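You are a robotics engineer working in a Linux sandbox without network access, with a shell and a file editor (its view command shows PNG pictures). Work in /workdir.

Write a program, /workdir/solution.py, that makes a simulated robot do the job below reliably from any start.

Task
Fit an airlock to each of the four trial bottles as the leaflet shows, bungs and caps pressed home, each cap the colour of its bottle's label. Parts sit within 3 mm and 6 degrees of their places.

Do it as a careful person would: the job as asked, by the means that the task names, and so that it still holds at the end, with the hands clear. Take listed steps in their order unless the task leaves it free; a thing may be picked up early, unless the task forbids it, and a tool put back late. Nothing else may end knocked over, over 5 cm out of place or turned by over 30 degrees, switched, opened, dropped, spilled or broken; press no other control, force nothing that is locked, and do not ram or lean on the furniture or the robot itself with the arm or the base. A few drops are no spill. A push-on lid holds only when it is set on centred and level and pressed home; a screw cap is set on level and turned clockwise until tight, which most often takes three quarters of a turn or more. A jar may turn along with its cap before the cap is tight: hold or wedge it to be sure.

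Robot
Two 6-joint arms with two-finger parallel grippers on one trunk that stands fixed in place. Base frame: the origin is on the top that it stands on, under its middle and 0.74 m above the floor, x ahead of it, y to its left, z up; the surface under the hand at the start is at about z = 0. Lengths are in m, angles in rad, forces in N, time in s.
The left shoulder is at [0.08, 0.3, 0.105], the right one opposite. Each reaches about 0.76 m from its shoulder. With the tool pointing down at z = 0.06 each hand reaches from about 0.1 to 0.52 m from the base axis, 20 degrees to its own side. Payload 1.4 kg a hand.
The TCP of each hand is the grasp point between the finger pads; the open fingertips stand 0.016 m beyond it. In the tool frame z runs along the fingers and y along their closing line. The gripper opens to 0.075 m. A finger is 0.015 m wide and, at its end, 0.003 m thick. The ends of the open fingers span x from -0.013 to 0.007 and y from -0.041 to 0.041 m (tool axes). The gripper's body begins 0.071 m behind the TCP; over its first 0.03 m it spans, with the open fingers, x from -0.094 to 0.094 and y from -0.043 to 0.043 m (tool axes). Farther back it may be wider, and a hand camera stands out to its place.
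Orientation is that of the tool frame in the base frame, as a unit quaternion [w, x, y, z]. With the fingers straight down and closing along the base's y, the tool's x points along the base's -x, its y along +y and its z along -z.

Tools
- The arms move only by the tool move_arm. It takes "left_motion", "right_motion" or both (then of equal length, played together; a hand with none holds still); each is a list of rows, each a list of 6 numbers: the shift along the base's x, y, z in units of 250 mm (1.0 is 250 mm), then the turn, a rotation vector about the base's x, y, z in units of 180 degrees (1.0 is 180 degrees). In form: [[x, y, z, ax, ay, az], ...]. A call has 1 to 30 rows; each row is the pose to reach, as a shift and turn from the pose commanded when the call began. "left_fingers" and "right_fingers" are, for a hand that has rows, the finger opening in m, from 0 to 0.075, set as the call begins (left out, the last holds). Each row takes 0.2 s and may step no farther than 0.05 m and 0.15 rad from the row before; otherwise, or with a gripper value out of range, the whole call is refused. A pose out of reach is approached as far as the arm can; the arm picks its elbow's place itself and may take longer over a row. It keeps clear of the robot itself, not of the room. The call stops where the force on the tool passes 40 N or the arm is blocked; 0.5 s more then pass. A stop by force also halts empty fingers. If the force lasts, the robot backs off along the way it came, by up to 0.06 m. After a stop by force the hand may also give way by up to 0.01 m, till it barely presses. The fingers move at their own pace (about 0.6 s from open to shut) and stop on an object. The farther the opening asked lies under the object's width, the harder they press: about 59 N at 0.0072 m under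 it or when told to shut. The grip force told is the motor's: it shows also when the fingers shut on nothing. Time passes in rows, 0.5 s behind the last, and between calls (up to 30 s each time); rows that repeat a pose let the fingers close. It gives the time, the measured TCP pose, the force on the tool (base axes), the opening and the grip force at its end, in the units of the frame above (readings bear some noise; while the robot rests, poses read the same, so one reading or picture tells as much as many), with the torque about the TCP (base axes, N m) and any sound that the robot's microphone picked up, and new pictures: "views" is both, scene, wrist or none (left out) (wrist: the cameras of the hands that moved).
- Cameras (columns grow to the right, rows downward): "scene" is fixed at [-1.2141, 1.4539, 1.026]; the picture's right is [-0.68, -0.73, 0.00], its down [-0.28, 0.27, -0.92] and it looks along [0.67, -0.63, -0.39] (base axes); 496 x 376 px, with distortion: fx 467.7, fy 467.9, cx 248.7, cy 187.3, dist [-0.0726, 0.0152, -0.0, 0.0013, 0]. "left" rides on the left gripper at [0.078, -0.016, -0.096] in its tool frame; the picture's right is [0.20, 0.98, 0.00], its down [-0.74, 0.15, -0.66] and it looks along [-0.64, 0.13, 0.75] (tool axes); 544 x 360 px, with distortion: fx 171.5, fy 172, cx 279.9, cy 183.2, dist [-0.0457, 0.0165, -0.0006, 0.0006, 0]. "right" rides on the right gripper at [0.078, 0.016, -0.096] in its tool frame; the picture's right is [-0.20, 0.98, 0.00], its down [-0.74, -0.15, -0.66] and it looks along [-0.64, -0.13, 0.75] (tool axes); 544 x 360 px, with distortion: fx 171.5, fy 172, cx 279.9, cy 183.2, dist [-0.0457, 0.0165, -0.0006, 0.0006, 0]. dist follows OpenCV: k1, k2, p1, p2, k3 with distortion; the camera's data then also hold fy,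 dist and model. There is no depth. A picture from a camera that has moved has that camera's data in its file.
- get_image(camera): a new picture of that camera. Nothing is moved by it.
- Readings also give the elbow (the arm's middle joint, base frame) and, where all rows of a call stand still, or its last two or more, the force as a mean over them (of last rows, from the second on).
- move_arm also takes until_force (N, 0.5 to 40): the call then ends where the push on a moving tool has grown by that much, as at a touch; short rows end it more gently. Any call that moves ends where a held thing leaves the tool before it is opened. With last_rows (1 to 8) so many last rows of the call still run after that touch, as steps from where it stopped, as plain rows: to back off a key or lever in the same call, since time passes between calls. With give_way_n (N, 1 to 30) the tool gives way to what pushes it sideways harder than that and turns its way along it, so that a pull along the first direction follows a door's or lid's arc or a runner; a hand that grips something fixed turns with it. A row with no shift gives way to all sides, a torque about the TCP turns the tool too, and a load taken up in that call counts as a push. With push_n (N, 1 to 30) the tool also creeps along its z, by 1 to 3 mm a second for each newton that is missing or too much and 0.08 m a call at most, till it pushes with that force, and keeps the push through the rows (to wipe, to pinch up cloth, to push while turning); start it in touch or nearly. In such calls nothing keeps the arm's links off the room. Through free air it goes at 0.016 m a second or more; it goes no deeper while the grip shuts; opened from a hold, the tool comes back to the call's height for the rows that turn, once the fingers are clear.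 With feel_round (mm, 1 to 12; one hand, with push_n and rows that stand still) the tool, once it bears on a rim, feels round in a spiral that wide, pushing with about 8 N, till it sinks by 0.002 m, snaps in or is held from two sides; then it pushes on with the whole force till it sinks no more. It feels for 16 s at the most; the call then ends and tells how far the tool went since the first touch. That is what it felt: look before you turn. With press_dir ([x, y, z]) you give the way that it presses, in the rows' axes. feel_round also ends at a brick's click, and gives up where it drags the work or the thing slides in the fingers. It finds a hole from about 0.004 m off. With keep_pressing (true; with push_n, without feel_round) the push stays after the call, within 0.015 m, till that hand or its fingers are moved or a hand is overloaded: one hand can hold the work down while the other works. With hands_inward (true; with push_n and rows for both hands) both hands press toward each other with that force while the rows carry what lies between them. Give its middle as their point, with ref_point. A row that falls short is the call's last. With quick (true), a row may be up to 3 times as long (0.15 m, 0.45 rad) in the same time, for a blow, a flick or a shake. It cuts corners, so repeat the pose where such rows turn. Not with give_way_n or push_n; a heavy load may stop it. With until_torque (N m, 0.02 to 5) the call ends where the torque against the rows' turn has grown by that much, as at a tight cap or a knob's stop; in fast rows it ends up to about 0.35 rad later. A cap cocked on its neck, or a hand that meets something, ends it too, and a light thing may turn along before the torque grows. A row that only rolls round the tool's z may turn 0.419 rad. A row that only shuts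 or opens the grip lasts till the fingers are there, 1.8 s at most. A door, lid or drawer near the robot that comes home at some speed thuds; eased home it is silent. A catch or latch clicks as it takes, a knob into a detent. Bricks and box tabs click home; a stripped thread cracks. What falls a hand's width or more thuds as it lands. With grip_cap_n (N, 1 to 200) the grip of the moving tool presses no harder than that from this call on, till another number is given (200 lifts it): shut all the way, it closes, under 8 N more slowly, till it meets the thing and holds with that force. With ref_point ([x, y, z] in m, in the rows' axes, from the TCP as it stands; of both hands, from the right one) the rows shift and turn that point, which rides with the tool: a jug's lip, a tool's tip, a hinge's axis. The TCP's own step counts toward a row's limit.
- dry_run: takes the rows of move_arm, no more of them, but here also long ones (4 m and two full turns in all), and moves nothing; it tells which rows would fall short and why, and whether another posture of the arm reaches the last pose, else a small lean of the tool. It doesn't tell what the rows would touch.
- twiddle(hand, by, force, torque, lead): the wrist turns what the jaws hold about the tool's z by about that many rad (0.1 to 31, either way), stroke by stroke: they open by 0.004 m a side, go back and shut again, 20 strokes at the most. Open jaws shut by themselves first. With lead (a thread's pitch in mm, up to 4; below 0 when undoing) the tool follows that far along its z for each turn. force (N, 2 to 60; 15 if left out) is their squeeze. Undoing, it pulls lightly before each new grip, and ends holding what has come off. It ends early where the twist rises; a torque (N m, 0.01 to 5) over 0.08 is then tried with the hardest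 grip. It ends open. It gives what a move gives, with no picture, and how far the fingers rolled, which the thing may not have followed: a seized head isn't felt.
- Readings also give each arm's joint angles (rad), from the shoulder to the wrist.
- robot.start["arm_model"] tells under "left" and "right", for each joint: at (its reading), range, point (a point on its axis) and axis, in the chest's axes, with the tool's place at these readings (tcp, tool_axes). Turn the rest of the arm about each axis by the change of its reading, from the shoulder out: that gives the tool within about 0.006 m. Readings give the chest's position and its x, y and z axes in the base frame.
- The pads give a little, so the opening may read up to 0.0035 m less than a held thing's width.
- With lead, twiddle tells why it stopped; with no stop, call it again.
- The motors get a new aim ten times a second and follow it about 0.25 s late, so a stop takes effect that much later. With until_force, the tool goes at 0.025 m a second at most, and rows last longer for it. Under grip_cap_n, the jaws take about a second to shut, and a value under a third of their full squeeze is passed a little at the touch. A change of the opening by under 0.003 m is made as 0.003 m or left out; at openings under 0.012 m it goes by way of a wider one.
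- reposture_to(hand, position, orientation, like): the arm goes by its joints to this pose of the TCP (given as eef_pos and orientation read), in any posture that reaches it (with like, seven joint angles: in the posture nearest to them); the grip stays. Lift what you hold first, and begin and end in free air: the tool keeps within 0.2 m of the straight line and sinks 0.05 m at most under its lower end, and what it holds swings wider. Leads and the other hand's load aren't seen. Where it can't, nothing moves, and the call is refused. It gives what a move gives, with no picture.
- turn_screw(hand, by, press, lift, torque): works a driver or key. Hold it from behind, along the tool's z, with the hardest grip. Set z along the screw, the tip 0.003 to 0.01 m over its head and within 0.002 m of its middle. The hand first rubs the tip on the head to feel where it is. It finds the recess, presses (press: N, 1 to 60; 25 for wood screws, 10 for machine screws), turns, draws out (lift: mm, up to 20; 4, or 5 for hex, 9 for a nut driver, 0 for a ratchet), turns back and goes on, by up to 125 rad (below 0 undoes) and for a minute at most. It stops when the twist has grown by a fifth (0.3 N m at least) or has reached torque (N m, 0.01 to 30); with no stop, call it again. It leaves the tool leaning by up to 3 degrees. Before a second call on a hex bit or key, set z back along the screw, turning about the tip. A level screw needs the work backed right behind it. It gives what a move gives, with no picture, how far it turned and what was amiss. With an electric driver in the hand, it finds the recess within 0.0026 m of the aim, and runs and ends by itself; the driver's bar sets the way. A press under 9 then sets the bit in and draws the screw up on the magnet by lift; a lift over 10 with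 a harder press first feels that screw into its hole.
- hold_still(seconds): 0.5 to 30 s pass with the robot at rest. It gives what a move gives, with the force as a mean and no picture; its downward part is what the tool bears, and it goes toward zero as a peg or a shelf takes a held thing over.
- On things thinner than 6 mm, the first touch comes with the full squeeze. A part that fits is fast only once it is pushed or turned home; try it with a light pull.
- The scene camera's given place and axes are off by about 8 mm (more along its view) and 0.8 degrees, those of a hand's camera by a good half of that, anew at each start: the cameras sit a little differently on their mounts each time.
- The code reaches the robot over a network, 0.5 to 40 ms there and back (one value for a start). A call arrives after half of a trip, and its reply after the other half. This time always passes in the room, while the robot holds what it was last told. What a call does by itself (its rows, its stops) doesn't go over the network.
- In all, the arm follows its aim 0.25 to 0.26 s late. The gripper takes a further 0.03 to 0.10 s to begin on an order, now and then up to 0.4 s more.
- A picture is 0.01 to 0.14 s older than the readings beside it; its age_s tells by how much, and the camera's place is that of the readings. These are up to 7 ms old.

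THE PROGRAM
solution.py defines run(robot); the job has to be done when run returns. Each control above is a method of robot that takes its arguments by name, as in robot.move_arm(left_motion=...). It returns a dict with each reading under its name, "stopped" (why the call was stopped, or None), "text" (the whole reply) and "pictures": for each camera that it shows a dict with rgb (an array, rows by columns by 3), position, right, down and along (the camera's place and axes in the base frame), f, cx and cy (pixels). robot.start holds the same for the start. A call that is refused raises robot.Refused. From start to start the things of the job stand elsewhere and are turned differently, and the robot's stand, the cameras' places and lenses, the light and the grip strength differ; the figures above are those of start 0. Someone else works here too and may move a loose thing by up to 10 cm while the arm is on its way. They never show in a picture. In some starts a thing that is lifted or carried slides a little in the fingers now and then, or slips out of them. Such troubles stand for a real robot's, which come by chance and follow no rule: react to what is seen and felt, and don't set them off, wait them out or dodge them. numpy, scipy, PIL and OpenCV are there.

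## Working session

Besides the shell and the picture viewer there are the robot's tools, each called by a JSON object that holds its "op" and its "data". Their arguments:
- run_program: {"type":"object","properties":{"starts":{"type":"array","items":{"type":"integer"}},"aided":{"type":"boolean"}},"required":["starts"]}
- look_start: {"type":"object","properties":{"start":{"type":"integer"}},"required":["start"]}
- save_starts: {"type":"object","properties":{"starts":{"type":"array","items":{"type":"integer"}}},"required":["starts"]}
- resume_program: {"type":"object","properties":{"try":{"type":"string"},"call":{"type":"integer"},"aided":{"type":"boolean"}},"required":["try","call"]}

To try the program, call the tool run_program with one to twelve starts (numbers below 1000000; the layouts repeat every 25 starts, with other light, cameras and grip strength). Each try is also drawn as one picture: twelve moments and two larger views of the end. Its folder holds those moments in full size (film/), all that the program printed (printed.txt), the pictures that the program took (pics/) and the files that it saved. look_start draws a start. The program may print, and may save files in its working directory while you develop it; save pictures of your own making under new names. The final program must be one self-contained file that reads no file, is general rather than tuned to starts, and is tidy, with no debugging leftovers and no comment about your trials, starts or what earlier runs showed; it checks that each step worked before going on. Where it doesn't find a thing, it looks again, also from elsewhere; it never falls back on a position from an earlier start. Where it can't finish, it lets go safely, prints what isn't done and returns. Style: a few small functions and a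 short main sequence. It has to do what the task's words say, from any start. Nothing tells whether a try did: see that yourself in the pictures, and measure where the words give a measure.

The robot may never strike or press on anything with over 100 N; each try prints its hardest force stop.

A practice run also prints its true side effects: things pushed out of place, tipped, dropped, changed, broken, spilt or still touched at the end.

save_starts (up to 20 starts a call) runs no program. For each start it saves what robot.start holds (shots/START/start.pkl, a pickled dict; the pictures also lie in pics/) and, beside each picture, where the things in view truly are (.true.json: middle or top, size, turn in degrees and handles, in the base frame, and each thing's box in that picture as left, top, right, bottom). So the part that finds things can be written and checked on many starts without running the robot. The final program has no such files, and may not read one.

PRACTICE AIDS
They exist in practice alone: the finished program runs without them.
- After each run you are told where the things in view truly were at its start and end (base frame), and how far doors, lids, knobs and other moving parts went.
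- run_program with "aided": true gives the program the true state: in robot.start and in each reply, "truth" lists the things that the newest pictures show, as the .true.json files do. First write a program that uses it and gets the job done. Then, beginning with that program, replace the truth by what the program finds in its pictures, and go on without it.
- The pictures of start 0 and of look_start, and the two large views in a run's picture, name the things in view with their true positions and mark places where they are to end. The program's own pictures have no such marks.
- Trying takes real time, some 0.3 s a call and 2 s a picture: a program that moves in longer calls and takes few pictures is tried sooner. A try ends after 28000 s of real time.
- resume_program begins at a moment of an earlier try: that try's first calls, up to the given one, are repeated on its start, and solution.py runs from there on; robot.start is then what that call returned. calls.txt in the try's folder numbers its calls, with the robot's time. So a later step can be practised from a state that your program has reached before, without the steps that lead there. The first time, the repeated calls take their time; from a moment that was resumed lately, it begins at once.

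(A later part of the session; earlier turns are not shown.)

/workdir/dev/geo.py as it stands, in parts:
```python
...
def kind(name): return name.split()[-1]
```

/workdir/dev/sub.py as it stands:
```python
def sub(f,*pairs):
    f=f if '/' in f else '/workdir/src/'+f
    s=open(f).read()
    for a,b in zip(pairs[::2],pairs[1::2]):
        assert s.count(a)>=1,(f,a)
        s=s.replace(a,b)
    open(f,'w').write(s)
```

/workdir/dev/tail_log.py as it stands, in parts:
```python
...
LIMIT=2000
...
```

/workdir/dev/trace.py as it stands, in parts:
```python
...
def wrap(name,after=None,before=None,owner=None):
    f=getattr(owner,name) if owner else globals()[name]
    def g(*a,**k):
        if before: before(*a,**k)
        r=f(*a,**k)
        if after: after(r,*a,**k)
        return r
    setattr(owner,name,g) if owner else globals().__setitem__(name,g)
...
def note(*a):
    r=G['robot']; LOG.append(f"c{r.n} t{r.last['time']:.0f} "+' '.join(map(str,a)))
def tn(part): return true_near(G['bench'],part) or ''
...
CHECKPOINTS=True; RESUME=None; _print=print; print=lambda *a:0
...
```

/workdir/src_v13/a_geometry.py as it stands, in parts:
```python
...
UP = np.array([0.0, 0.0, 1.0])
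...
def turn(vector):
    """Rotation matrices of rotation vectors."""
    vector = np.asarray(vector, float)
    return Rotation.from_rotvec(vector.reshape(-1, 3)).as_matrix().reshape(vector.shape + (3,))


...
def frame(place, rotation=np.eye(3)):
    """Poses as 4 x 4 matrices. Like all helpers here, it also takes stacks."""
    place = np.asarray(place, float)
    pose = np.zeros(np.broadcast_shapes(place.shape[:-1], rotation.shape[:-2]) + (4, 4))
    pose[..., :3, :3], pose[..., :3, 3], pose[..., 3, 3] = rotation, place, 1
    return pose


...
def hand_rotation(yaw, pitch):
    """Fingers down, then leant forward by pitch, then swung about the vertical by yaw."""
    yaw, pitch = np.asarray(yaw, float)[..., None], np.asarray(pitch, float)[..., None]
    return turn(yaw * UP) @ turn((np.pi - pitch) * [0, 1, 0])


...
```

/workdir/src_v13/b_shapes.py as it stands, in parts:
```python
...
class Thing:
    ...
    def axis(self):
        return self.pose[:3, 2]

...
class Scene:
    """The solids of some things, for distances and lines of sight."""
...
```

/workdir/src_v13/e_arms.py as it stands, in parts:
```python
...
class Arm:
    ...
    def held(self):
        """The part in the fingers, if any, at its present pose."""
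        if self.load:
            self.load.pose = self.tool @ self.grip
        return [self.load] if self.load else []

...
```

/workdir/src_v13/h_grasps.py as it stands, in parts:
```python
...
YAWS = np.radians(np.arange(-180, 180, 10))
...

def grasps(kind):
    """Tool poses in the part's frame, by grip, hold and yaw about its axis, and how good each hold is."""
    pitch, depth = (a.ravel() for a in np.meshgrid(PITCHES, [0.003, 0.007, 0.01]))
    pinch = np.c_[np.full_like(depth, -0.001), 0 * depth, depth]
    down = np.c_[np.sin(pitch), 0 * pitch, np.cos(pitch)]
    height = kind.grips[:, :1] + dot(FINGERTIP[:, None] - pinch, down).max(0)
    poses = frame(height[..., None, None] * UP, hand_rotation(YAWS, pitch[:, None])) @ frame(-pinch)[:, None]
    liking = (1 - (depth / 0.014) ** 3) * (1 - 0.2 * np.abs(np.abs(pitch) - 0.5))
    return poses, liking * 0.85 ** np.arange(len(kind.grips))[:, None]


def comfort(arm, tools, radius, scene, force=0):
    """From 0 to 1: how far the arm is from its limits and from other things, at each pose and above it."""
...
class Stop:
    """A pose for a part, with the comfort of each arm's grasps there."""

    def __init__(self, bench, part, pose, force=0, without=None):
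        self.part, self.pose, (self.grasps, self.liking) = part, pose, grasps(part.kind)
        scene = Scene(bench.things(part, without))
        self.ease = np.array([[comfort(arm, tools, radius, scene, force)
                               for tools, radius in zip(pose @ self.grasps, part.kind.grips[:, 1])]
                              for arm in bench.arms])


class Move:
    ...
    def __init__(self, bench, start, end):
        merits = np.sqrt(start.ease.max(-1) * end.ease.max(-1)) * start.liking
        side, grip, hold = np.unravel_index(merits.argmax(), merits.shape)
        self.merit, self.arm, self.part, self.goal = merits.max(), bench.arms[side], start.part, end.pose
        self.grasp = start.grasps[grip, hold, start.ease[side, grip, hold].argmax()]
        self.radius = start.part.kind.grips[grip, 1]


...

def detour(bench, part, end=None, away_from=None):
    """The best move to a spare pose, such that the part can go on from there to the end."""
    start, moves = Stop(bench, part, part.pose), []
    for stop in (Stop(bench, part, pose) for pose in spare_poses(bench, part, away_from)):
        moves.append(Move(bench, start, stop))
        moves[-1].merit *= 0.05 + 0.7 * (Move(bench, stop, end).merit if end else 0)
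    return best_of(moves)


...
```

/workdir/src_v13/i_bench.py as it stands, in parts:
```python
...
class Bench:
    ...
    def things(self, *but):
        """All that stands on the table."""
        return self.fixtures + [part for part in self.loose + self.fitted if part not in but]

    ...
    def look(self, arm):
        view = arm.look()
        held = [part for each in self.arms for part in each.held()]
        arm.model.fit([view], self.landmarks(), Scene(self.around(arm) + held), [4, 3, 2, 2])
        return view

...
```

```bash
cd /workdir; export PYTHONPATH=dev:$PYTHONPATH; cat dev/sub.py; cat dev/lib.py; cat tmp/res.py; cat dev/build.sh; sed -n 1,70p src/d_parts.py; ls runs/075_start806 runs/07[135]_* -d; ls runs/075_start806; cat tmp/marg.txt
```

```text
def sub(f,*pairs):
    f=f if '/' in f else '/workdir/src/'+f
    s=open(f).read()
    for a,b in zip(pairs[::2],pairs[1::2]):
        assert s.count(a)>=1,(f,a)
        s=s.replace(a,b)
    open(f,'w').write(s)
import sys,pickle,glob,time,os
sys.path.insert(0,'/workdir/dev')
from view import pics,montage
for _f in sorted(glob.glob('/workdir/src/[a-y]_*.py')): exec(compile(open(_f).read(),_f,'exec'))
np.set_printoptions(precision=2,suppress=True,linewidth=190)
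SC=np.r_[[1000]*3,[57.3]*3]
def read_pose(r,h): return frame(np.array(r[h+'_eef_pos'])-[.06,.3 if h=='left' else -.3,0],Rotation.from_quat(np.roll(r[h+'_orientation'],-1)).as_matrix())
def cam_of(p,h): return frame(p['position']-[.06,.3 if h=='left' else -.3,0],Rotation.from_matrix(np.array([p['right'],p['down'],p['along']]).T).as_matrix())
def draw(view,things,scene,sc=2,col=(0,255,0)):
    im=cv2.resize(view.image.clip(0,255).astype(np.uint8),None,fx=sc,fy=sc,interpolation=cv2.INTER_CUBIC)
    for t in things:
        for u in outline(view,t,scene)[1]:
            x,y=((u+.5)*sc-.5).round().astype(int); im[y,x]=col
            im[y:y+1+(sc>2),x:x+2]=col
    return im
class Replay:
    "Arms and calibrated survey views from a logged run"
    def __init__(s,run,n=11):
        s.name=run; s.log=pickle.load(open(run+'/log.pkl','rb')); s.start=s.log[0][2]; s.Refused=KeyError
        s.arms={h:Arm(s,h) for h in('left','right')}; s.views={h:[] for h in s.arms}; s.truth={}
        for i,(name,kw,r) in enumerate(s.log):
            if 'time' in r and 'left_eef_pos' in r:
                for a in s.arms.values(): a.take(r)
            if all(len(v)>=n for v in s.views.values()): break
            for t in r.get('truth',[]): s.truth[tuple(t['centre'])]=t
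            if name=='get_image' and kw['camera']!='scene':
                s.r=r; s.views[kw['camera']].append(s.arms[kw['camera']].look())
        s.at=i
    def get_image(s,camera): return s.r
    def calibrate(s):
        for h,a in s.arms.items():
            a.model.find_board(s.views[h]); a.model.fit(s.views[h],LANDMARKS[:3],Scene(FURNITURE),[28,22,16,12],False); a.model.fit(s.views[h],LANDMARKS,Scene(FURNITURE),[9,6,4,3,2,2])
        return s
def true_parts(R):
    "truth in the board frame: kind, colour, centre, tilt, yaw"
    lay=int(R.name.split('start')[-1])%25; T=dict(R.truth)
    for f in glob.glob(f'/workdir/shots/{lay}/pics/*.true.json'):
        import json; j=json.load(open(f)); j=j if isinstance(j,list) else j.get('things',j)
        for t in j: T.setdefault(tuple(t['centre']),t)
    a=R.arms['left']; m=a.foot-a.model.foot[:3,3]; mat=np.array([min((.305,.355),key=lambda x:abs(x-m[0])),min((-.1,-.05,0,.05,.1),key=lambda y:abs(y-m[1])),0])
    for t in T.values():
        if t['name']=='black work board': mat=np.array([*t['centre'][:2],0])
    out=[]
    for t in T.values():
        k=t['name'].split()[-1]; c=np.array(t['centre'])-mat
        if k in('bung','body','cup','cap') and not any(o[0]==k and length(o[2]-c)<.005 for o in out): out.append((k,t['name'].split()[0] if k=='cap' else k,c,t['tilt'],t['yaw']))
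    return out
def prepared(run):
    R=Replay(run).calibrate(); S=Scene(FURNITURE)
    for h in R.views:
        c=table_colour(R.views[h],S)
        for v in R.views[h]: v.table_colour=c
    R.all=R.views['left']+R.views['right']; return R
def jacobian(q):
    T=tool_at(q); return np.array([step_between(T,tool_at(q+1e-5*e))/1e-5 for e in np.eye(6)]).T
def chain(*parts):
    out=[]
    for run,n in parts:
        log=pickle.load(open(f'runs/{run}/log.pkl','rb')); out+=log[(1 if out else 0):(n+1 if n else None)]
    return out
def cached(run):
    "views (calibrated), truth list, models of a survey run"
    fn='cache/'+os.path.basename(run)+'.pkl'
    if not os.path.exists(fn):
        R=prepared(run); V=[{**v.__dict__,'image':v.image.astype(np.float16),'maps':{}} for v in R.all]
        pickle.dump((V,true_parts(R),{h:a.model.__dict__ for h,a in R.arms.items()},{k:R.start[k] for k in R.start if k!='truth'}),open(fn,'wb'))
    V,P,M,start=pickle.load(open(fn,'rb')); views=[]
    for d in V: v=View.__new__(View); v.__dict__=d; v.image=v.image.astype(np.float32); views.append(v)
    return views,P,M,start
def surveys(pat='*'):
    return sorted(r for p in pat.split(',') for r in glob.glob('runs/00[78]_start'+p)+glob.glob('surveys/*_start'+p))
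def offline_bench(run):
    "a Bench with a survey's calibration and detected parts, arms at REST"
    views,P,M,start=cached(run)
    class R: pass
    R.start=start; b=Bench(R)
    for a in b.arms:
        a.model.__dict__=M[a.side]; a.joints=posture(a,REST); foot=a.model.foot[:3,3]*[1,1,0]
        b.fixtures+=[Thing(cone(0,.15,.055)+box(.045,.105,0,.025),frame(foot)),Thing(cone(0,.9,.04),frame(foot-a.foot))]
    b.fixtures.append(find_leaflet(views,Scene(FURNITURE))); b.views=views
    for k,c,p in pickle.load(open('cache/det'+run[-3:]+'.pkl','rb')):
        if k in('cup','cap') and p[2,2]<-.5: p=frame_along(p[:3,3],-p[:3,2])
        b.loose.append(Part(globals()[k.upper()],p,c))
    return b
KINDS={'bung':BUNG,'body':BODY,'cup':CUP,'cap':CAP}
def hand_cases(run):
    "in-hand looks of a traced run: dict with views (watcher first), true centre/tilt/yaw"
    log=pickle.load(open(f'{run}/log.pkl','rb')); H=pickle.load(open(f'{run}/hands.pkl','rb')); base=int(os.environ.get('BASE',0))
    for h in H:
        ims=[(i,kw['camera'],r) for i,(n,kw,r) in enumerate(log[:h['n']-base+1]) if n=='get_image'][-len(h['views']):]; V=[]
        if 'cams' in h: ims=ims[-1:]+ims[:-1]
        for (i,cam,r),(pose,joints,tc) in zip(ims,h['views']):
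            v=View(r['pictures'][cam],joints,pose); v.table_colour=tc; v.cam=cam; v.rgb=r['pictures'][cam]['rgb']; V.append(v)
        h['views']=V; p=(h['tool']@h['new'])[:3,3]; T=[t for t in h['truth'] if t['name'].endswith(h['kind'])]
        h['true']=min(T,key=lambda t:length(np.array(t['centre'])-h['origin']-p)) if T else None
    return H
def crop_at(view,things,place,half=70,sc=3,raw=False):
    im=draw(view,[] if raw else things,Scene(things),sc); x,y=(view.project(place[None])[0]*sc).astype(int); im=np.pad(im,[(600,600),(600,600),(0,0)]); x=np.clip(x,0,544*sc); y=np.clip(y,0,360*sc)
    return im[y+600-half*sc:y+600+half*sc,x+600-half*sc:x+600+half*sc]
def patch(fn,*pairs):
    import inspect,glob,re
    src=''.join(open(f).read() for f in sorted(glob.glob('/workdir/src/*.py')))
    m=re.search(r'^def '+fn+r'\(.*?(?=^\S)',src+'\n#',re.S|re.M); s=m[0]
    for a,b in zip(pairs[::2],pairs[1::2]): assert a in s,a; s=s.replace(a,b)
    exec(s,globals())

RESUME=('073_start807',203); LIMIT=265; CHECKPOINTS=False
#!/bin/bash
# usage: build.sh [dev tail files]
cd /workdir; python3 - "$@" <<'P'
import glob,sys
s='\n\n'.join(open(f).read() for f in sorted(glob.glob('src/*_*.py')))
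for f in sys.argv[1:]: s+=open(f).read()
open('solution.py','w').write(s); compile(s,'solution.py','exec')
P
# ---------------------------------------------------------------------------- the parts


class Kind:
    """A kind of part, with z up as it is fitted and lengths in mm.

    sections: bottom, top and their radii. grips: heights down to which the fingers reach, with the radii there;
    the low ones will do to move the part about, but not to fit it.
    seat: height of its middle over the neck as it is let go. entry: how far it goes in to get there.
    slack: how much of that may be left to pressing. hop: how far aside to try next if it does not go in.
    squeeze and push: the forces, in N, to hold it and to bring it home.
    """

    def __init__(self, name, sections, grips, low_grips, seat, entry, slack, hop, squeeze, push):
        sections = np.array(sections) / 1000
        self.grips, self.low = np.array(grips + low_grips) / 1000, slice(len(grips), None)
        self.seat, self.entry, self.slack, self.hop = np.array([seat, entry, slack, hop]) / 1000
        self.squeeze, self.push = squeeze, push
        self.name, self.shape = name, sum((cone(*s) for s in sections[1:]), cone(*sections[0]))
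        rims = np.c_[sections[:, :2].ravel(), sections[:, 2:].ravel()]
        self.half_length, self.radius = rims.max(0)
        heights = np.linspace(-1, 1, int(self.half_length / 0.003) + 2) * (self.half_length - 0.002)
        radii = np.interp(heights, *rims.T)
        self.weight_height, self.bulk_height = (np.average(heights, weights=radii ** power) for power in (1, 3))
        self.balls = np.c_[np.outer(heights, UP), radii]
        self.balls[:, 3] = np.minimum(radii, self.half_length - np.abs(heights) + 0.006)
        self.skin = np.array([[r * np.cos(t), r * np.sin(t), h] for h, r in [*rims, *zip(heights, radii)]
                              for t in np.linspace(0, 2 * np.pi, 20, endpoint=False)])
        self.outlines = np.array([self.outline_from(angle) for angle in np.radians(np.arange(5, 180, 10))])

    def bulk(self, poses):
        """The middle of the part's thick end, which is what stands out in a picture."""
        return poses[..., :3, 3] + self.bulk_height * poses[..., :3, 2]

    def outline_from(self, angle, count=48):
        """Evenly spread points and normals of the outline, for an eye that far from z toward x."""
        eye, thing = 0.25 * np.array([np.sin(angle), 0, np.cos(angle)]), Thing(self.shape, np.eye(4))
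        points, _, outward = thing.contour(eye)
        outer = ~Scene([thing]).hides(eye, eye + 2 * (points + 0.0015 * outward - eye))
        points, outward = points[outer], outward[outer]
        rays, chosen = unit(points - eye), [0]
        while len(chosen) < count:
            chosen.append(np.argmin((rays @ rays[chosen].T).max(1)))
        return points[chosen], outward[chosen]


BUNG = Kind("bung", [(-15.5, 0, 11.2, 14), (0, 15.5, 16.3, 16.3)],
            grips=[(6, 16.3)], low_grips=[(-8, 16.3)], seat=0, entry=15.5, slack=7, hop=3, squeeze=20, push=25)
BODY = Kind("body", [(-46, -20, 4, 4), (-20, -15, 7, 7), (-15, -5, 7, 17), (-5, 46, 17, 17)],
            grips=[(2, 17), (18, 17), (35, 17)], low_grips=[(-40, 6)],    # on the stem or on its collar
            seat=35.3, entry=26, slack=22, hop=3, squeeze=30, push=10)
CUP = Kind("cup", [(-19, 19, 11, 11)],
           grips=[(12, 11)], low_grips=[(0, 11), (-12, 11)], seat=71, entry=31, slack=4, hop=3, squeeze=12, push=0)
CAP = Kind("cap", [(-7.5, 7.5, 20.3, 20.3)],
           grips=[(-5, 20.3)], low_grips=[], seat=78, entry=11, slack=7, hop=1.7, squeeze=28, push=25)
MOUTH_HEIGHT = NECK_HEIGHT + BODY.seat + BODY.half_length    # of a fitted body
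CUP_DEPTH = 0.011                                           # of a fitted cup's top under that mouth
CAP_COLOURS = ("red", "yellow", "green", "blue")
ALL_PARTS = [(BUNG, "bung"), (BODY, "body"), (CUP, "cup")] * 4 + [(CAP, colour) for colour in CAP_COLOURS]


class Part(Thing):
    def __init__(self, kind, pose, colour):
        super().__init__(kind.shape, pose, colour)
        self.kind, self.sure, self.taken_from, self.misses = kind, True, pose, 0


def ground_height(points, block=True, inset=0.0):
    x, y = points[..., 0], points[..., 1]
    on_mat = (np.abs(x) < MAT_HALF[0] - inset) & (np.abs(y) < MAT_HALF[1] - inset)
runs/071_start1120
runs/071_start1270
runs/071_start1320
runs/071_start1345
runs/071_start1395
runs/071_start620
runs/073_start801
runs/073_start803
runs/073_start805
runs/073_start807
runs/073_start811
runs/073_start813
runs/073_start814
runs/073_start815
runs/073_start816
runs/073_start817
runs/073_start820
runs/073_start821
runs/075_start800
runs/075_start802
runs/075_start804
runs/075_start806
runs/075_start806
runs/075_start808
runs/075_start809
runs/075_start810
runs/075_start812
runs/075_start818
runs/075_start819
runs/075_start822
runs/075_start823
calls.txt
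cp122.pkl
cp157.pkl
cp184.pkl
cp219.pkl
cp248.pkl
cp278.pkl
cp331.pkl
cp435.pkl
cp469.pkl
cp56.pkl
cp616.pkl
cp690.pkl
cp751.pkl
cp778.pkl
cp85.pkl
cp851.pkl
cp894.pkl
film
film.png
hands.pkl
inside.pkl
log.pkl
pics
printed.txt
solution.py
trace.txt
102
```

```bash
cd /workdir; cat dev/tail_log.py; cat dev/trace.py; grep -n "" runs/075_start806/trace.txt | head -70 | cut -c1-200
```

```text
import pickle, time, os, glob
np.set_printoptions(precision=1,suppress=True,linewidth=190)
SC=np.r_[[1000]*3,[57.3]*3]
LIMIT=2000
class Logged:
    def __init__(s,robot):
        s.robot=robot; s.start=robot.start; s.Refused=robot.Refused; s.log=[('start',{},robot.start)]; s.last=robot.start; s.truth=robot.start.get('truth',[]); s.base=0
    def __getattr__(s,name):
        def call(**kw):
            if s.n>LIMIT: raise RuntimeError('call limit')
            r=getattr(s.robot,name)(**kw); s.log.append((name,kw,r))
            if 'time' in r: s.last=r
            if r.get('truth'): s.truth=r['truth']
            return r
        return call
    @property
    def n(s): return s.base+len(s.log)-1
    def save(s): pickle.dump(s.log,open('log.pkl','wb'))
class _P(pickle.Pickler):
    def persistent_id(s,o):
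        if isinstance(o,Logged): return 'robot'
        if isinstance(o,type) and globals().get(o.__name__) is o: return o.__name__
        if isinstance(o,Kind): return o.name.upper()
        if isinstance(o,Thing):
            for k in ('MAT','TABLE','BLOCK'):
                if o is globals()[k]: return k
        if isinstance(o,np.ndarray) and o.dtype==np.float32 and o.shape==(360,544): return 'map'
def checkpoint(bench,extra=None):
    robot=bench.arms[0].robot; state={k:v for k,v in bench.__dict__.items() if k!='survey'}
    _P(open(f'cp{robot.n}.pkl','wb')).dump((state,extra))
def restore(robot,run,n):
    class U(pickle.Unpickler):
        def persistent_load(s,k): return robot if k=='robot' else None if k=='map' else Rack(RACK_BERTH).marks[0] if k=='RACK' else globals()[k]
    state,extra=U(open(f'/workdir/runs/{run}/cp{n}.pkl','rb')).load(); bench=Bench.__new__(Bench); bench.__dict__=state
    if robot is not None: robot.base=n
    bench.__dict__.setdefault('rack',Rack(RACK_BERTH))
    bench.__dict__.setdefault('backdrops',[WALLS]+[f for f in bench.fixtures if len(f.shape.solids)==1 and abs(f.pose[0,2])>.3])
    for a,o in zip(bench.arms,bench.arms[::-1]): a.other=o; a.__dict__.setdefault('shunned',[np.full(6,9.)])
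    return bench,extra
def board_origin(bench):
    a=bench.arms[0]; m=a.foot-a.model.foot[:3,3]
    return np.array([min((.305,.355),key=lambda x:abs(x-m[0])),min((-.1,-.05,0,.05,.1),key=lambda y:abs(y-m[1])),0])
def true_near(bench,part):
    "error (mm) of the part's place against the newest truth, true tilt, own tilt"
    T=[t for t in bench.arms[0].robot.truth if t['name'].endswith(part.kind.name)]
    if not T: return None
    o=board_origin(bench); t=min(T,key=lambda t:length(np.array(t['centre'])-o-part.place))
    return f"err {(part.place+o-t['centre'])*1000} tilt {np.degrees(np.arccos(part.axis[2].clip(-1,1))):.1f}/{t['tilt']} true {(np.array(t['centre'])-o)*1000}"
def force(arm): r=arm.robot.last; return np.array(r[arm.side+'_wrist_force'])
def gripf(arm): return arm.robot.last[arm.side+'_gripper_force']


# ---- dev tracing (not part of the final program)
import traceback
def wrap(name,after=None,before=None,owner=None):
    f=getattr(owner,name) if owner else globals()[name]
    def g(*a,**k):
        if before: before(*a,**k)
        r=f(*a,**k)
        if after: after(r,*a,**k)
        return r
    setattr(owner,name,g) if owner else globals().__setitem__(name,g)
LOG=[]; G={}
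def note(*a):
    r=G['robot']; LOG.append(f"c{r.n} t{r.last['time']:.0f} "+' '.join(map(str,a)))
def tn(part): return true_near(G['bench'],part) or ''
wrap('__init__',lambda r,b,robot:G.update(bench=b),owner=Bench)
wrap('__init__',lambda r,t,what,*a:note('TROUBLE',what),owner=Trouble)
wrap('plan',lambda m,b,parts,goal:note('plan',m.arm.side,m.part.colour,m.part.place*1000,f'tilt {np.degrees(np.arccos(m.part.axis[2].clip(-1,1))):.0f} pitch {np.degrees(np.arctan2(-m.grasp[2,0],-m.grasp[2,2])):.0f} merit {m.merit:.2f}','goal' if m.goal is goal else f'DETOUR {m.goal[:3,3]*1000}'))
wrap('refine',lambda r,*a,**k:G.update(score=r))
wrap('look_closely',lambda r,b,p,v:note('  close',r,f"{G['score']:.2f}",tn(p)),lambda b,p,v:G.update(old=p.pose))
wrap('turn_closed_end_up',lambda r,p,*a:note('  end',f'{r:.2f}',p.place*1000,p.axis))
wrap('grab',lambda r,a,*_:note('  grab',f'w {a.opening*1000:.1f} g {gripf(a):.0f}'),owner=Arm)
wrap('viewpoint',lambda r,b,a,place,axis,d,sj,e:note('  view',a.side,f'{r[0]:.2f}',(a.model.camera(r[1])[:3,3]-place)*1000,f'dq {length(r[1]-a.joints):.1f}') if not a.load else 0,owner=Bench)
wrap('fit_grip',lambda r,*a:G.setdefault('fs',[]).append(r[0]))
def _fih(r,b,a,v):
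    note('  hand',len(v),'%.2f/%.2f'%tuple(G['fs'][-2:]),(step_between(G['grip'],a.grip)*SC)[[0,1,2,4]],tn(a.load))
    G.setdefault('hands',[]).append(dict(n=G['robot'].n,kind=a.load.kind.name,colour=a.load.colour,tool=a.tool,old=G['grip'],new=a.grip,side=a.side,opening=a.opening,mount=a.model.mount,fitted=[(p.kind.name,p.pose) for p in b.fitted],cams=[a.side,a.other.side,a.other.side],views=[(x.pose,x.joints,x.table_colour) for x in v],truth=G['robot'].truth,origin=board_origin(b)))
wrap('find_in_hand',_fih,lambda b,a,v:G.update(grip=a.grip))
wrap('glide',lambda r,a,*_,**k:G.setdefault('gl',[]).append(a.load and (a.held()[0].place,force(a)[2])),owner=Arm)
wrap('slide_in',lambda r,a,goal:note('  slide',r,*[f'{(p-goal[:3,3])*1000}/{f:.0f}' for p,f in G['gl'][:None if r else -1]]),lambda *a:G.update(gl=[]))
def _home(r,a,tool,point=None,tolerance=0):
    if tolerance==.0004:
        g=tool@a.grip; note('  home',(a.held()[0].place-g[:3,3])*1000,g[:3,3]*1000,tn(a.load))
        if INSIDE:
            v=[a.other.look(),a.look()][::-1]; b=G['bench']
            G.setdefault('inside',[]).append(dict(n=G['robot'].n,kind='cup',colour='cup',tool=a.tool,old=a.grip,new=a.grip,goal=g,side=a.side,opening=a.opening,mount=a.model.mount,fitted=[(p.kind.name,p.pose) for p in b.fitted],cams=[a.side,a.other.side],views=[(x.pose,x.joints,x.table_colour) for x in v],truth=G['robot'].truth,origin=board_origin(b)))
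wrap('settle',_home,owner=Arm)
wrap('drop_in',lambda r,a,g:note('  drop',r,tn(a.load)))
INSIDE=False
wrap('lock_on',lambda r,v,m,s:note('  LOCK',step_between(G['vp'],v.pose)*SC) if v.pose is not G['vp'] else 0,lambda v,m,s:G.update(vp=v.pose))
wrap('match',lambda r,*a:G.update(match=r[0]))
wrap('confirm',lambda r,b,p:note('  confirm',f"{G['match']:.2f}"))
wrap('examine',lambda r,b,p,v:note('  EXAMINE',p.colour,f"{G['score']:.2f}",p.axis,tn(p)))
def _tc(b,body):
    o=board_origin(b)
    for t in G['robot'].truth:
        c=np.array(t['centre'])-o-body.place*[1,1,0]
        if t['name'].endswith('cup') and length(c[:2])<.012: return c*1000
wrap('cup_in_mouth',lambda r,v,m:note('  mouth',r[0][:2]*1000,f'{r[1]:.2f}'))
wrap('cup_offset',lambda r,b,body:note('  OFFSET',None if r is None else r[:2]*1000,'true',_tc(b,body)))
wrap('astride',lambda r,b,body,way:note('  FLICK',r[0].side,f'{abs(r[1][:3,1]@way):.2f}'))
wrap('grip_anew',lambda r,*a:note('  REGRIP'))
wrap('press',lambda r,a,j,p,f:G.setdefault('pr',[]).append(f"{f:.0f}:{a.held()[0].place[2]*1000:.0f}/{force(a)[2]:.0f}"),owner=Arm)
wrap('press_home',lambda r,a,g:note('  press',r,a.heard,*G.pop('pr',[])))
wrap('find_missing',lambda r,b,v:note('  missing',len(v),[c for k,c in b.missing()]),owner=Bench)
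def _fit(r,b,kind,colour,neck):
    note('FIT',colour,r)
    if CHECKPOINTS: checkpoint(b,G['labels'])
wrap('fit',_fit)
def _sv(r,b):
    G['labels']=r; note('labels',r,'rack',(step_between(RACK_BERTH,b.rack.pose)*SC)[[0,1,5]])
    if CHECKPOINTS: checkpoint(b,r)
wrap('survey',_sv,owner=Bench)
CHECKPOINTS=True; RESUME=None; _print=print; print=lambda *a:0
_run=run
def run(robot):
    G['robot']=robot=Logged(robot); t0=time.process_time()
    try:
        if RESUME:
            bench,labels=restore(robot,*RESUME); G.update(bench=bench,labels=labels); _fit0=fit; done=[len(bench.fitted)]
            def fit1(*a):
                done[0]-=1; return done[0]>=0 or _fit0(*a)
            bench.survey=lambda:labels
            globals().update(Bench=lambda r:bench,fit=fit1)
        _run(robot)
    except Exception: note(traceback.format_exc()[-900:]); _print(LOG[-1][-300:])
    finally:
        open('trace.txt','w').write('\n'.join(LOG)); pickle.dump(G.get('hands'),open('hands.pkl','wb')); pickle.dump(G.get('inside'),open('inside.pkl','wb')); robot.save()
        _print(f"calls {robot.n} time {robot.last['time']:.0f} cpu {time.process_time()-t0:.0f} fitted {len(G['bench'].fitted)}")
1:c56 t90   end 3.05 [  31.6 -238.8   28. ] [-0. -0.  1.]
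2:c56 t90   end 1.87 [ -45.9 -229.3   28. ] [-0. -0.  1.]
3:c56 t90   end 2.90 [ -67.8 -272.9   28. ] [-0. -0.  1.]
4:c56 t90   end 2.20 [-138.4 -112.    28. ] [-0. -0.  1.]
5:c56 t90   missing 22 []
6:c56 t90   missing 22 []
7:c56 t90 labels ['red', 'yellow', 'green', 'blue'] rack [0. 0. 0.]
8:c56 t90 plan left bung [-155.   110.5   24.5] tilt 0 pitch 30 merit 0.98 goal
9:c60 t123   close True 0.74 err [-2.2 -1.6 -0.4] tilt 0.1/0 true [-154.  111.   25.]
10:c65 t133   grab w 28.5 g 16
11:c69 t142   view right 0.43 [-139.4 -141.7  134.2] dq 1.9
12:c72 t147   hand 2 1.31/1.31 [-1.   0.4 -0.4 -0. ] err [ 0.1 -0.2 -0.1] tilt 1.1/2 true [ -59. -119.  167.]
13:c78 t156   slide True [ 0.7 -0.3  1.3]/2 [ 0.2 -0.3  1.8]/2
14:c82 t163   press True snap 10:145/11 15:144/15 20:140/19 0:146/-2
15:c85 t166 FIT bung True
16:c85 t166 plan left bung [-25.2 240.8  24.5] tilt 0 pitch 30 merit 0.98 goal
17:c90 t178   close True 0.76 err [-0.1  0.6 -0.5] tilt 0.1/0 true [-26. 241.  25.]
18:c93 t184   grab w 29.1 g 16
19:c97 t192   view right 0.36 [-151.2 -120.8  148.4] dq 2.6
20:c100 t198   hand 2 0.99/1.00 [ 0.  -0.   0.8 -0.2] err [-0.5 -0.2  1. ] tilt 1.3/1 true [-60. -39. 168.]
21:c116 t224   slide True [-0.2 -0.6  2.6]/2 [ 0.1 -0.5  2. ]/1
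22:c119 t228   press True snap 10:145/13 15:143/15 0:145/1
23:c122 t232 FIT bung True
24:c122 t232 plan left bung [  8.7 398.5  15.5] tilt 72 pitch 60 merit 0.79 goal
25:c127 t247   close True 0.80 err [-1.4  1.3  0.5] tilt 71.9/74 true [  9. 398.  15.]
26:c130 t253   grab w 29.1 g 16
27:c134 t264   view right 0.48 [  19.2 -177.4  156.4] dq 2.0
28:c137 t270   hand 2 0.99/0.93 [ 0.8  0.4 -0.9 -0.1] err [ 0.1 -0.1  1.9] tilt 3.5/3 true [-61.  42. 169.]
29:c151 t294   slide True [ 0.2 -0.3  2. ]/1 [ 0.2 -0.4  2.1]/1
30:c154 t300   press True snap 10:146/12 15:141/16 0:145/0
31:c157 t303 FIT bung True
32:c157 t303 plan left bung [ 62.3 409.7  16.3] tilt 90 pitch 70 merit 0.51 goal
33:c162 t317   close True 0.81 err [-0.3 -0.   0.3] tilt 90.0/90 true [ 62. 409.  16.]
34:c167 t327   grab w 28.8 g 15
35:c171 t339   view right 0.54 [   1.1 -162.7  118.1] dq 2.3
36:c174 t346   hand 2 1.04/1.04 [-1.2  0.5  0.9 -0. ] err [-0.1  0.2  1.2] tilt 0.7/1 true [-57. 121. 171.]
37:c178 t352   slide True [-0.5 -0.1  1.9]/1 [-0.7 -0.4  1.9]/1
38:c181 t358   press True snap 10:145/12 15:140/15 0:144/0
39:c184 t362 FIT bung True
40:c184 t362 plan left body [-49.3 358.4  26. ] tilt 90 pitch 60 merit 0.87 goal
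41:c189 t379   close True 0.64 err [-0.4  0.1  0. ] tilt 90.0/90 true [-49. 358.  26.]
42:c192 t385   grab w 32.9 g 26
43:c197 t397   view right 0.64 [ -23.3 -136.2  106.4] dq 1.4
44:c200 t402   hand 2 0.85/0.87 [ 0.2 -0.4 -1.   0.3] err [-0.5 -0.7  0.8] tilt 2.2/1 true [ -60. -119.  215.]
45:c212 t421   slide True [ 0.5 -0.8  9.1]/1 [-0.  -1.   2.9]/0
46:c214 t425   press True  10:181/10 0:183/1
47:c217 t430   view right 0.88 [ -32.5 -128.   154.5] dq 1.1
48:c219 t433   confirm 0.37
49:c219 t433 FIT body True
50:c219 t433 plan left body [-140.5  366.1   26. ] tilt 90 pitch 70 merit 0.84 goal
51:c224 t447   close True 0.59 err [-0.3  0.4  0. ] tilt 90.0/90 true [-140.  366.   26.]
52:c227 t454   grab w 33.2 g 26
53:c231 t463   view right 0.48 [-159.8 -139.1  123.8] dq 1.9
54:c234 t467   LOCK [ 0.2  2.5 -3.8  0.6 -1.5 -0.2]
55:c234 t467   hand 2 1.06/1.06 [ 1.6  0.  -1.6  1.9] err [-1.8 -0.7  1. ] tilt 0.9/1 true [-61. -37. 214.]
56:c240 t478   slide True [-0.2  0.6 13.1]/0 [ 0.1 -0.2  0.4]/2
57:c242 t483   press True  10:181/12 0:182/1
58:c245 t487   view left 0.79 [-146.4   25.4  154.4] dq 1.6
59:c248 t492   confirm 0.41
60:c248 t492 FIT body True
61:c248 t492 plan left body [143.2 318.8  26. ] tilt 90 pitch -50 merit 0.53 goal
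62:c253 t504   close True 0.71 err [1.1 0.6 0.1] tilt 90.2/90 true [142. 318.  26.]
63:c257 t512   grab w 33.2 g 26
64:c261 t523   view right 0.41 [-167.8  -84.8  138.8] dq 2.4
65:c264 t530   hand 2 1.48/1.48 [-0.5 -0.9 -0.2 -0.1] err [ 0.3  0.4 -0.7] tilt 1.7/1 true [-59.  41. 216.]
66:c271 t542   slide True [ 1.3 -0.2 10.5]/0 [ 0.7 -0.1  3.1]/0
67:c273 t547   press True  10:179/8 0:181/-0
68:c276 t550   view left 0.89 [-97.2  96.1 157.6] dq 1.0
69:c278 t553   confirm 0.50
70:c278 t553 FIT body True
```

```bash
cd /workdir; export PYTHONPATH=dev:$PYTHONPATH; sed -n 71,90p runs/075_start806/trace.txt | cut -c1-200
python3 - <<'P'
from sub import sub
sub('h_grasps.py',
'''    """A pose for a part, with the comfort of each arm's grasps there."""

    def __init__(self, bench, part, pose, force=0, without=None):
        self.part, self.pose, (self.grasps, self.liking) = part, pose, grasps(part.kind)
        scene = Scene(bench.things(part, without))
        self.ease = np.array([[comfort(arm, tools, radius, scene, force)
                               for tools, radius in zip(pose @ self.grasps, part.kind.grips[:, 1])]
                              for arm in bench.arms])
''','''    """A pose for a part, with the comfort of each arm's grasps there. Fingers that stand askew need more width."""

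    def __init__(self, bench, part, pose, force=0, without=None, skew=0):
        self.part, self.pose, (self.grasps, self.liking) = part, pose, grasps(part.kind, skew)
        self.radii, scene = part.kind.grips[:, 1] + 0.006 * abs(skew), Scene(bench.things(part, without))
        self.ease = np.array([[comfort(arm, tools, radius, scene, force)
                               for tools, radius in zip(pose @ self.grasps, self.radii)] for arm in bench.arms])
''',
'self.radius = start.part.kind.grips[grip, 1]','self.radius = start.radii[grip]',
'def grasps(kind):','def grasps(kind, skew):',
'''    poses = frame(height[..., None, None] * UP, hand_rotation(YAWS, pitch[:, None])) @ frame(-pinch)[:, None]
''','''    rotation = hand_rotation(YAWS, pitch[:, None]) @ turn(skew * UP)
    poses = frame(height[..., None, None] * UP, rotation) @ frame(-pinch)[:, None]
''',
'''def detour(bench, part, end=None, away_from=None):
    """The best move to a spare pose, such that the part can go on from there to the end."""
    start, moves = Stop(bench, part, part.pose), []
''','''def way_in(bench, part):
    """The stop where the part is. If it lies on its side in a tight place, the fingers may take it askew."""
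    stops = [Stop(bench, part, part.pose)]
    if stops[0].ease.max() < 0.1 and abs(part.axis[2]) < 0.5:
        stops += [Stop(bench, part, part.pose, skew=skew) for skew in (-0.35, 0.35)]
    return max(stops, key=lambda stop: stop.ease.max())


def detour(bench, part, end=None, away_from=None):
    """The best move to a spare pose, such that the part can go on from there to the end."""
    start, moves = way_in(bench, part), []
''')
P
grep -n "grasps(" src/*.py; grep -n "def hand_rotation" -A8 src/*.py; grep -n "def turn" -A5 src/a_geometry.py
cat > tmp/res.py <<'P'

RESUME=('075_start806',278); LIMIT=345; CHECKPOINTS=False
wrap('way_in',lambda r,b,p:note('  WAYIN',r.radii*1000,r.ease.max((0,2,3))*100))
wrap('take',lambda r,b,m:r and (m.arm.look(),note('  taken',m.radius,tn(m.arm.held()[0]),[ (t['yaw'],t['tilt']) for t in G['robot'].truth if t['name'].endswith('body')],np.degrees(np.arctan2(*m.part.axis[1::-1])))))
P
dev/build.sh dev/tail_log.py dev/trace.py tmp/res.py; cat tmp/marg.txt
```

```text
c278 t553 plan left body [-179.2  229.    17. ] tilt 90 pitch -120 merit 0.01 DETOUR [-175.  435.   17.]
c284 t575   close True 0.61 err [-0.6 -0.5 -0.1] tilt 89.9/90 true [-178.  231.   17.]
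c289 t584   grab w 32.9 g 26
c296 t596 plan left body [-175.  435.   17.] tilt 90 pitch 55 merit 0.89 goal
c296 t596   view left 0.90 [-79.5  56.4 111.3] dq 1.2
c299 t601   view left 0.85 [-83.9 -70.2 128.3] dq 1.6
c301 t604   EXAMINE body 0.64 [-0.8  0.7 -0. ] err [-0.1  1.9 -0. ] tilt 90.0/90 true [-175.  433.   17.]
c301 t604 plan left body [-175.1  434.9   17. ] tilt 90 pitch 55 merit 0.89 goal
c305 t616   close True 0.59 err [-1.2  1.3  0. ] tilt 89.9/90 true [-175.  433.   17.]
c309 t624   grab w 32.5 g 26
c314 t637   view right 0.45 [-162.9  -92.3  134.6] dq 3.0
c318 t646   hand 2 1.01/1.00 [ 1.   0.1 -2.6 -0.4] err [ 0.   0.8 -0.2] tilt 0.7/1 true [-60. 122. 216.]
c324 t657   slide True [-0.4  0.9 12.6]/1 [0.1 0.4 0. ]/0
c326 t661   press True  10:178/11 0:181/-1
c329 t665   view left 0.86 [-118.4   50.2  148.2] dq 1.5
c331 t670   confirm 0.42
c331 t670 FIT body True
c331 t670 plan right cup [  31.6 -238.8   28. ] tilt 0 pitch 45 merit 0.92 goal
c336 t685   close True 0.53 err [ 1.8  1.3 -0. ] tilt 0.1/0 true [  32. -240.   28.]
c339 t692   grab w 20.8 g 12
src/h_grasps.py:9:def grasps(kind, skew):
src/h_grasps.py:41:        self.part, self.pose, (self.grasps, self.liking) = part, pose, grasps(part.kind, skew)
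src/a_geometry.py:84:def hand_rotation(yaw, pitch):
src/a_geometry.py-85-    """Fingers down, then leant forward by pitch, then swung about the vertical by yaw."""
src/a_geometry.py-86-    yaw, pitch = np.asarray(yaw, float)[..., None], np.asarray(pitch, float)[..., None]
src/a_geometry.py-87-    return turn(yaw * UP) @ turn((np.pi - pitch) * [0, 1, 0])
src/a_geometry.py-88-
src/a_geometry.py-89-
src/a_geometry.py-90-# ---------------------------------------------------------------------------- an arm's links
src/a_geometry.py-91-
src/a_geometry.py-92-LINKS = np.array([[0, 0, 0], [0.02, 0, 0.105], [0, 0, 0.264], [-0.06, 0, 0.245], [0, 0, 0.074], [0, 0, 0]])
35:def turn(vector):
36-    """Rotation matrices of rotation vectors."""
37-    vector = np.asarray(vector, float)
38-    return Rotation.from_rotvec(vector.reshape(-1, 3)).as_matrix().reshape(vector.shape + (3,))
39-
40-
41:def turn_vector(rotation):
42-    return Rotation.from_matrix(rotation.reshape(-1, 3, 3)).as_rotvec().reshape(rotation.shape[:-1])
43-
44-
45-def frame(place, rotation=np.eye(3)):
46-    """Poses as 4 x 4 matrices. Like all helpers here, it also takes stacks."""
102
```

{"op": "resume_program", "data": {"try": "075_start806", "call": 278, "aided": true}}

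```text
start 806: the program ran to its end; ended at 702 s after 68 calls; force stops 0; side effects: air cup0 is still touched; picture: runs/077_start806/film.png
truly, at the start (base frame, m): airlock body middle [0.215, 0.416, 0.026], turned 65.0 degrees; inner cup middle [0.387, -0.19, 0.028], turned 146.0 degrees; airlock body middle [0.306, 0.408, 0.026], turned 3.0 degrees; inner cup middle [0.309, -0.18, 0.028], turned -85.0 degrees; airlock body middle [0.177, 0.279, 0.017], turned -101.0 degrees; inner cup middle [0.286, -0.224, 0.028], turned 163.0 degrees; airlock body middle [0.497, 0.368, 0.026], turned -120.0 degrees; inner cup middle [0.218, -0.064, 0.028], turned 59.0 degrees; bored bung middle [0.364, 0.448, 0.015], turned -148.0 degrees; red airlock cap middle [0.465, -0.175, 0.017], turned -90.0 degrees; bored bung middle [0.329, 0.291, 0.025], turned -101.0 degrees; yellow airlock cap middle [0.243, -0.32, 0.017], turned 39.0 degrees; bored bung middle [0.417, 0.459, 0.016], turned -180.0 degrees; green airlock cap middle [0.483, -0.296, 0.017], turned -144.0 degrees; bored bung middle [0.201, 0.161, 0.025], turned -71.0 degrees; blue airlock cap middle [0.404, -0.253, 0.017], turned -128.0 degrees
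truly, at the end (base frame, m): airlock body middle [0.295, 0.01, 0.181], turned 72.0 degrees; inner cup middle [0.297, -0.069, 0.258], turned -173.0 degrees; airlock body middle [0.295, -0.07, 0.181], turned 90.0 degrees; inner cup middle [0.309, -0.18, 0.028], turned -85.0 degrees; airlock body middle [0.295, 0.17, 0.181], turned -50.0 degrees; inner cup middle [0.286, -0.224, 0.028], turned 163.0 degrees; airlock body middle [0.295, 0.09, 0.181], turned -1.0 degrees; inner cup middle [0.218, -0.064, 0.028], turned 59.0 degrees; bored bung middle [0.295, 0.09, 0.146], turned 173.0 degrees; red airlock cap middle [0.465, -0.175, 0.017], turned -90.0 degrees; bored bung middle [0.295, 0.01, 0.146], turned -102.0 degrees; yellow airlock cap middle [0.243, -0.32, 0.017], turned 40.0 degrees; bored bung middle [0.295, 0.17, 0.146], turned -165.0 degrees; green airlock cap middle [0.483, -0.296, 0.017], turned -144.0 degrees; bored bung middle [0.295, -0.07, 0.146], turned -150.0 degrees; blue airlock cap middle [0.404, -0.253, 0.017], turned -128.0 degrees
(aims)
  File "solution.py", line 857, in send
    reply = self.robot.move_arm(**{self.side + "_motion": rows.tolist()}, **options)
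  File "solution.py", line 1868, in call
    if s.n>LIMIT: raise RuntimeError('call limit')
                  ^^^^^^^^^^^^^^^^^^^^^^^^^^^^^^^^
RuntimeError: call limit

calls 346 time 702 cpu 25 fitted 8
```

```bash
cd /workdir; head -30 runs/077_start806/trace.txt | cut -c1-260; ls runs/077_start806/pics
```

```text
c278 t553   WAYIN [19.1 19.1 19.1  8.1] [61.  56.2 16.9 58.8]
c278 t553 plan left body [-179.2  229.    17. ] tilt 90 pitch -111 merit 0.37 DETOUR [-175.  435.   17.]
c283 t576   close True 0.57 err [-0.8 -0.4 -0. ] tilt 89.9/90 true [-178.  231.   17.]
c286 t582   grab w 33.2 g 26
c288 t584   taken 0.019100000000000002 err [4.6 0.6 0.7] tilt 89.8/90 true [-185.  232.   54.] [(72.0, 0), (90.0, 0), (-81.0, 90), (-1.0, 0)] 169.01329515774995
c294 t594 plan left body [-175.  435.   17.] tilt 90 pitch 55 merit 0.89 goal
c294 t594   view left 0.91 [-110.7  -10.5  123.8] dq 1.0
c297 t599   view left 0.85 [  -5.8 -117.9  132.7] dq 1.6
c299 t603   EXAMINE body 0.57 [-1.   0.3  0. ] err [-1.2  0.7 -0. ] tilt 90.0/90 true [-178.  438.   17.]
c299 t603 plan left body [-179.2  438.7   17. ] tilt 90 pitch 55 merit 0.89 goal
c303 t611   close True 0.55 err [-2.2  2.8 -0.1] tilt 90.0/90 true [-178.  438.   17.]
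c307 t619   grab w 32.9 g 26
c309 t621   taken 0.017 err [-1.3  3.  -0.2] tilt 90.0/90 true [-178.  436.   53.] [(72.0, 0), (90.0, 0), (-108.0, 90), (-1.0, 0)] 160.97073332054202
c312 t633   view right 0.46 [-107.  -184.7  126.5] dq 2.1
c316 t641   hand 2 0.88/0.96 [ 1.8 -0.1 -2.2 -1. ] err [-1.4  1.2  0.2] tilt 3.0/0 true [-60. 120. 216.]
c322 t654   slide True [ 0.3 -0.5 22.4]/5 [-0.  -0.6  2.7]/2
c324 t657   press True  10:177/10 0:181/2
c327 t662   view left 0.83 [-119.1   79.6  154.8] dq 1.5
c329 t667   confirm 0.40
c329 t667 FIT body True
c329 t667 plan right cup [  31.6 -238.8   28. ] tilt 0 pitch 45 merit 0.92 goal
c334 t681   close True 0.56 err [ 2.1  0.9 -0. ] tilt 0.2/0 true [  32. -240.   28.]
c337 t688   grab w 20.8 g 12
c339 t689   taken 0.011 err [1.5 0.7 0.4] tilt 0.4/1 true [  31. -240.   61.] [(72.0, 0), (90.0, 0), (-50.0, 0), (-1.0, 0)] 3.7544710845653277
c342 t696   view left 0.49 [-158.5   66.3  120.9] dq 2.9
c346 t702   hand 2 1.28/1.14 [-1.4  0.1 -0.2 -0.1] err [-0.6  0.2  0.2] tilt 5.3/1 true [ -58. -119.  258.]
c346 t702 ~~~~^^^^^^^^^^^^^^^^^^^^^^^^^^^^^^^^^^^
  File "solution.py", line 1917, in g
    r=f(*a,**k)
  File "solution.py", line 1597, in slide_in
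320_left.json
320_left.png
326_left.json
326_left.png
331_left.json
331_left.png
340_left.json
340_left.png
342_left.json
342_left.png
347_left.json
347_left.png
353_left.json
353_left.png
360_right.json
360_right.png
361_left.json
361_left.png
374_left.json
374_left.png
380_right.json
380_right.png
385_right.json
385_right.png
391_left.json
391_left.png
392_right.json
392_right.png
```

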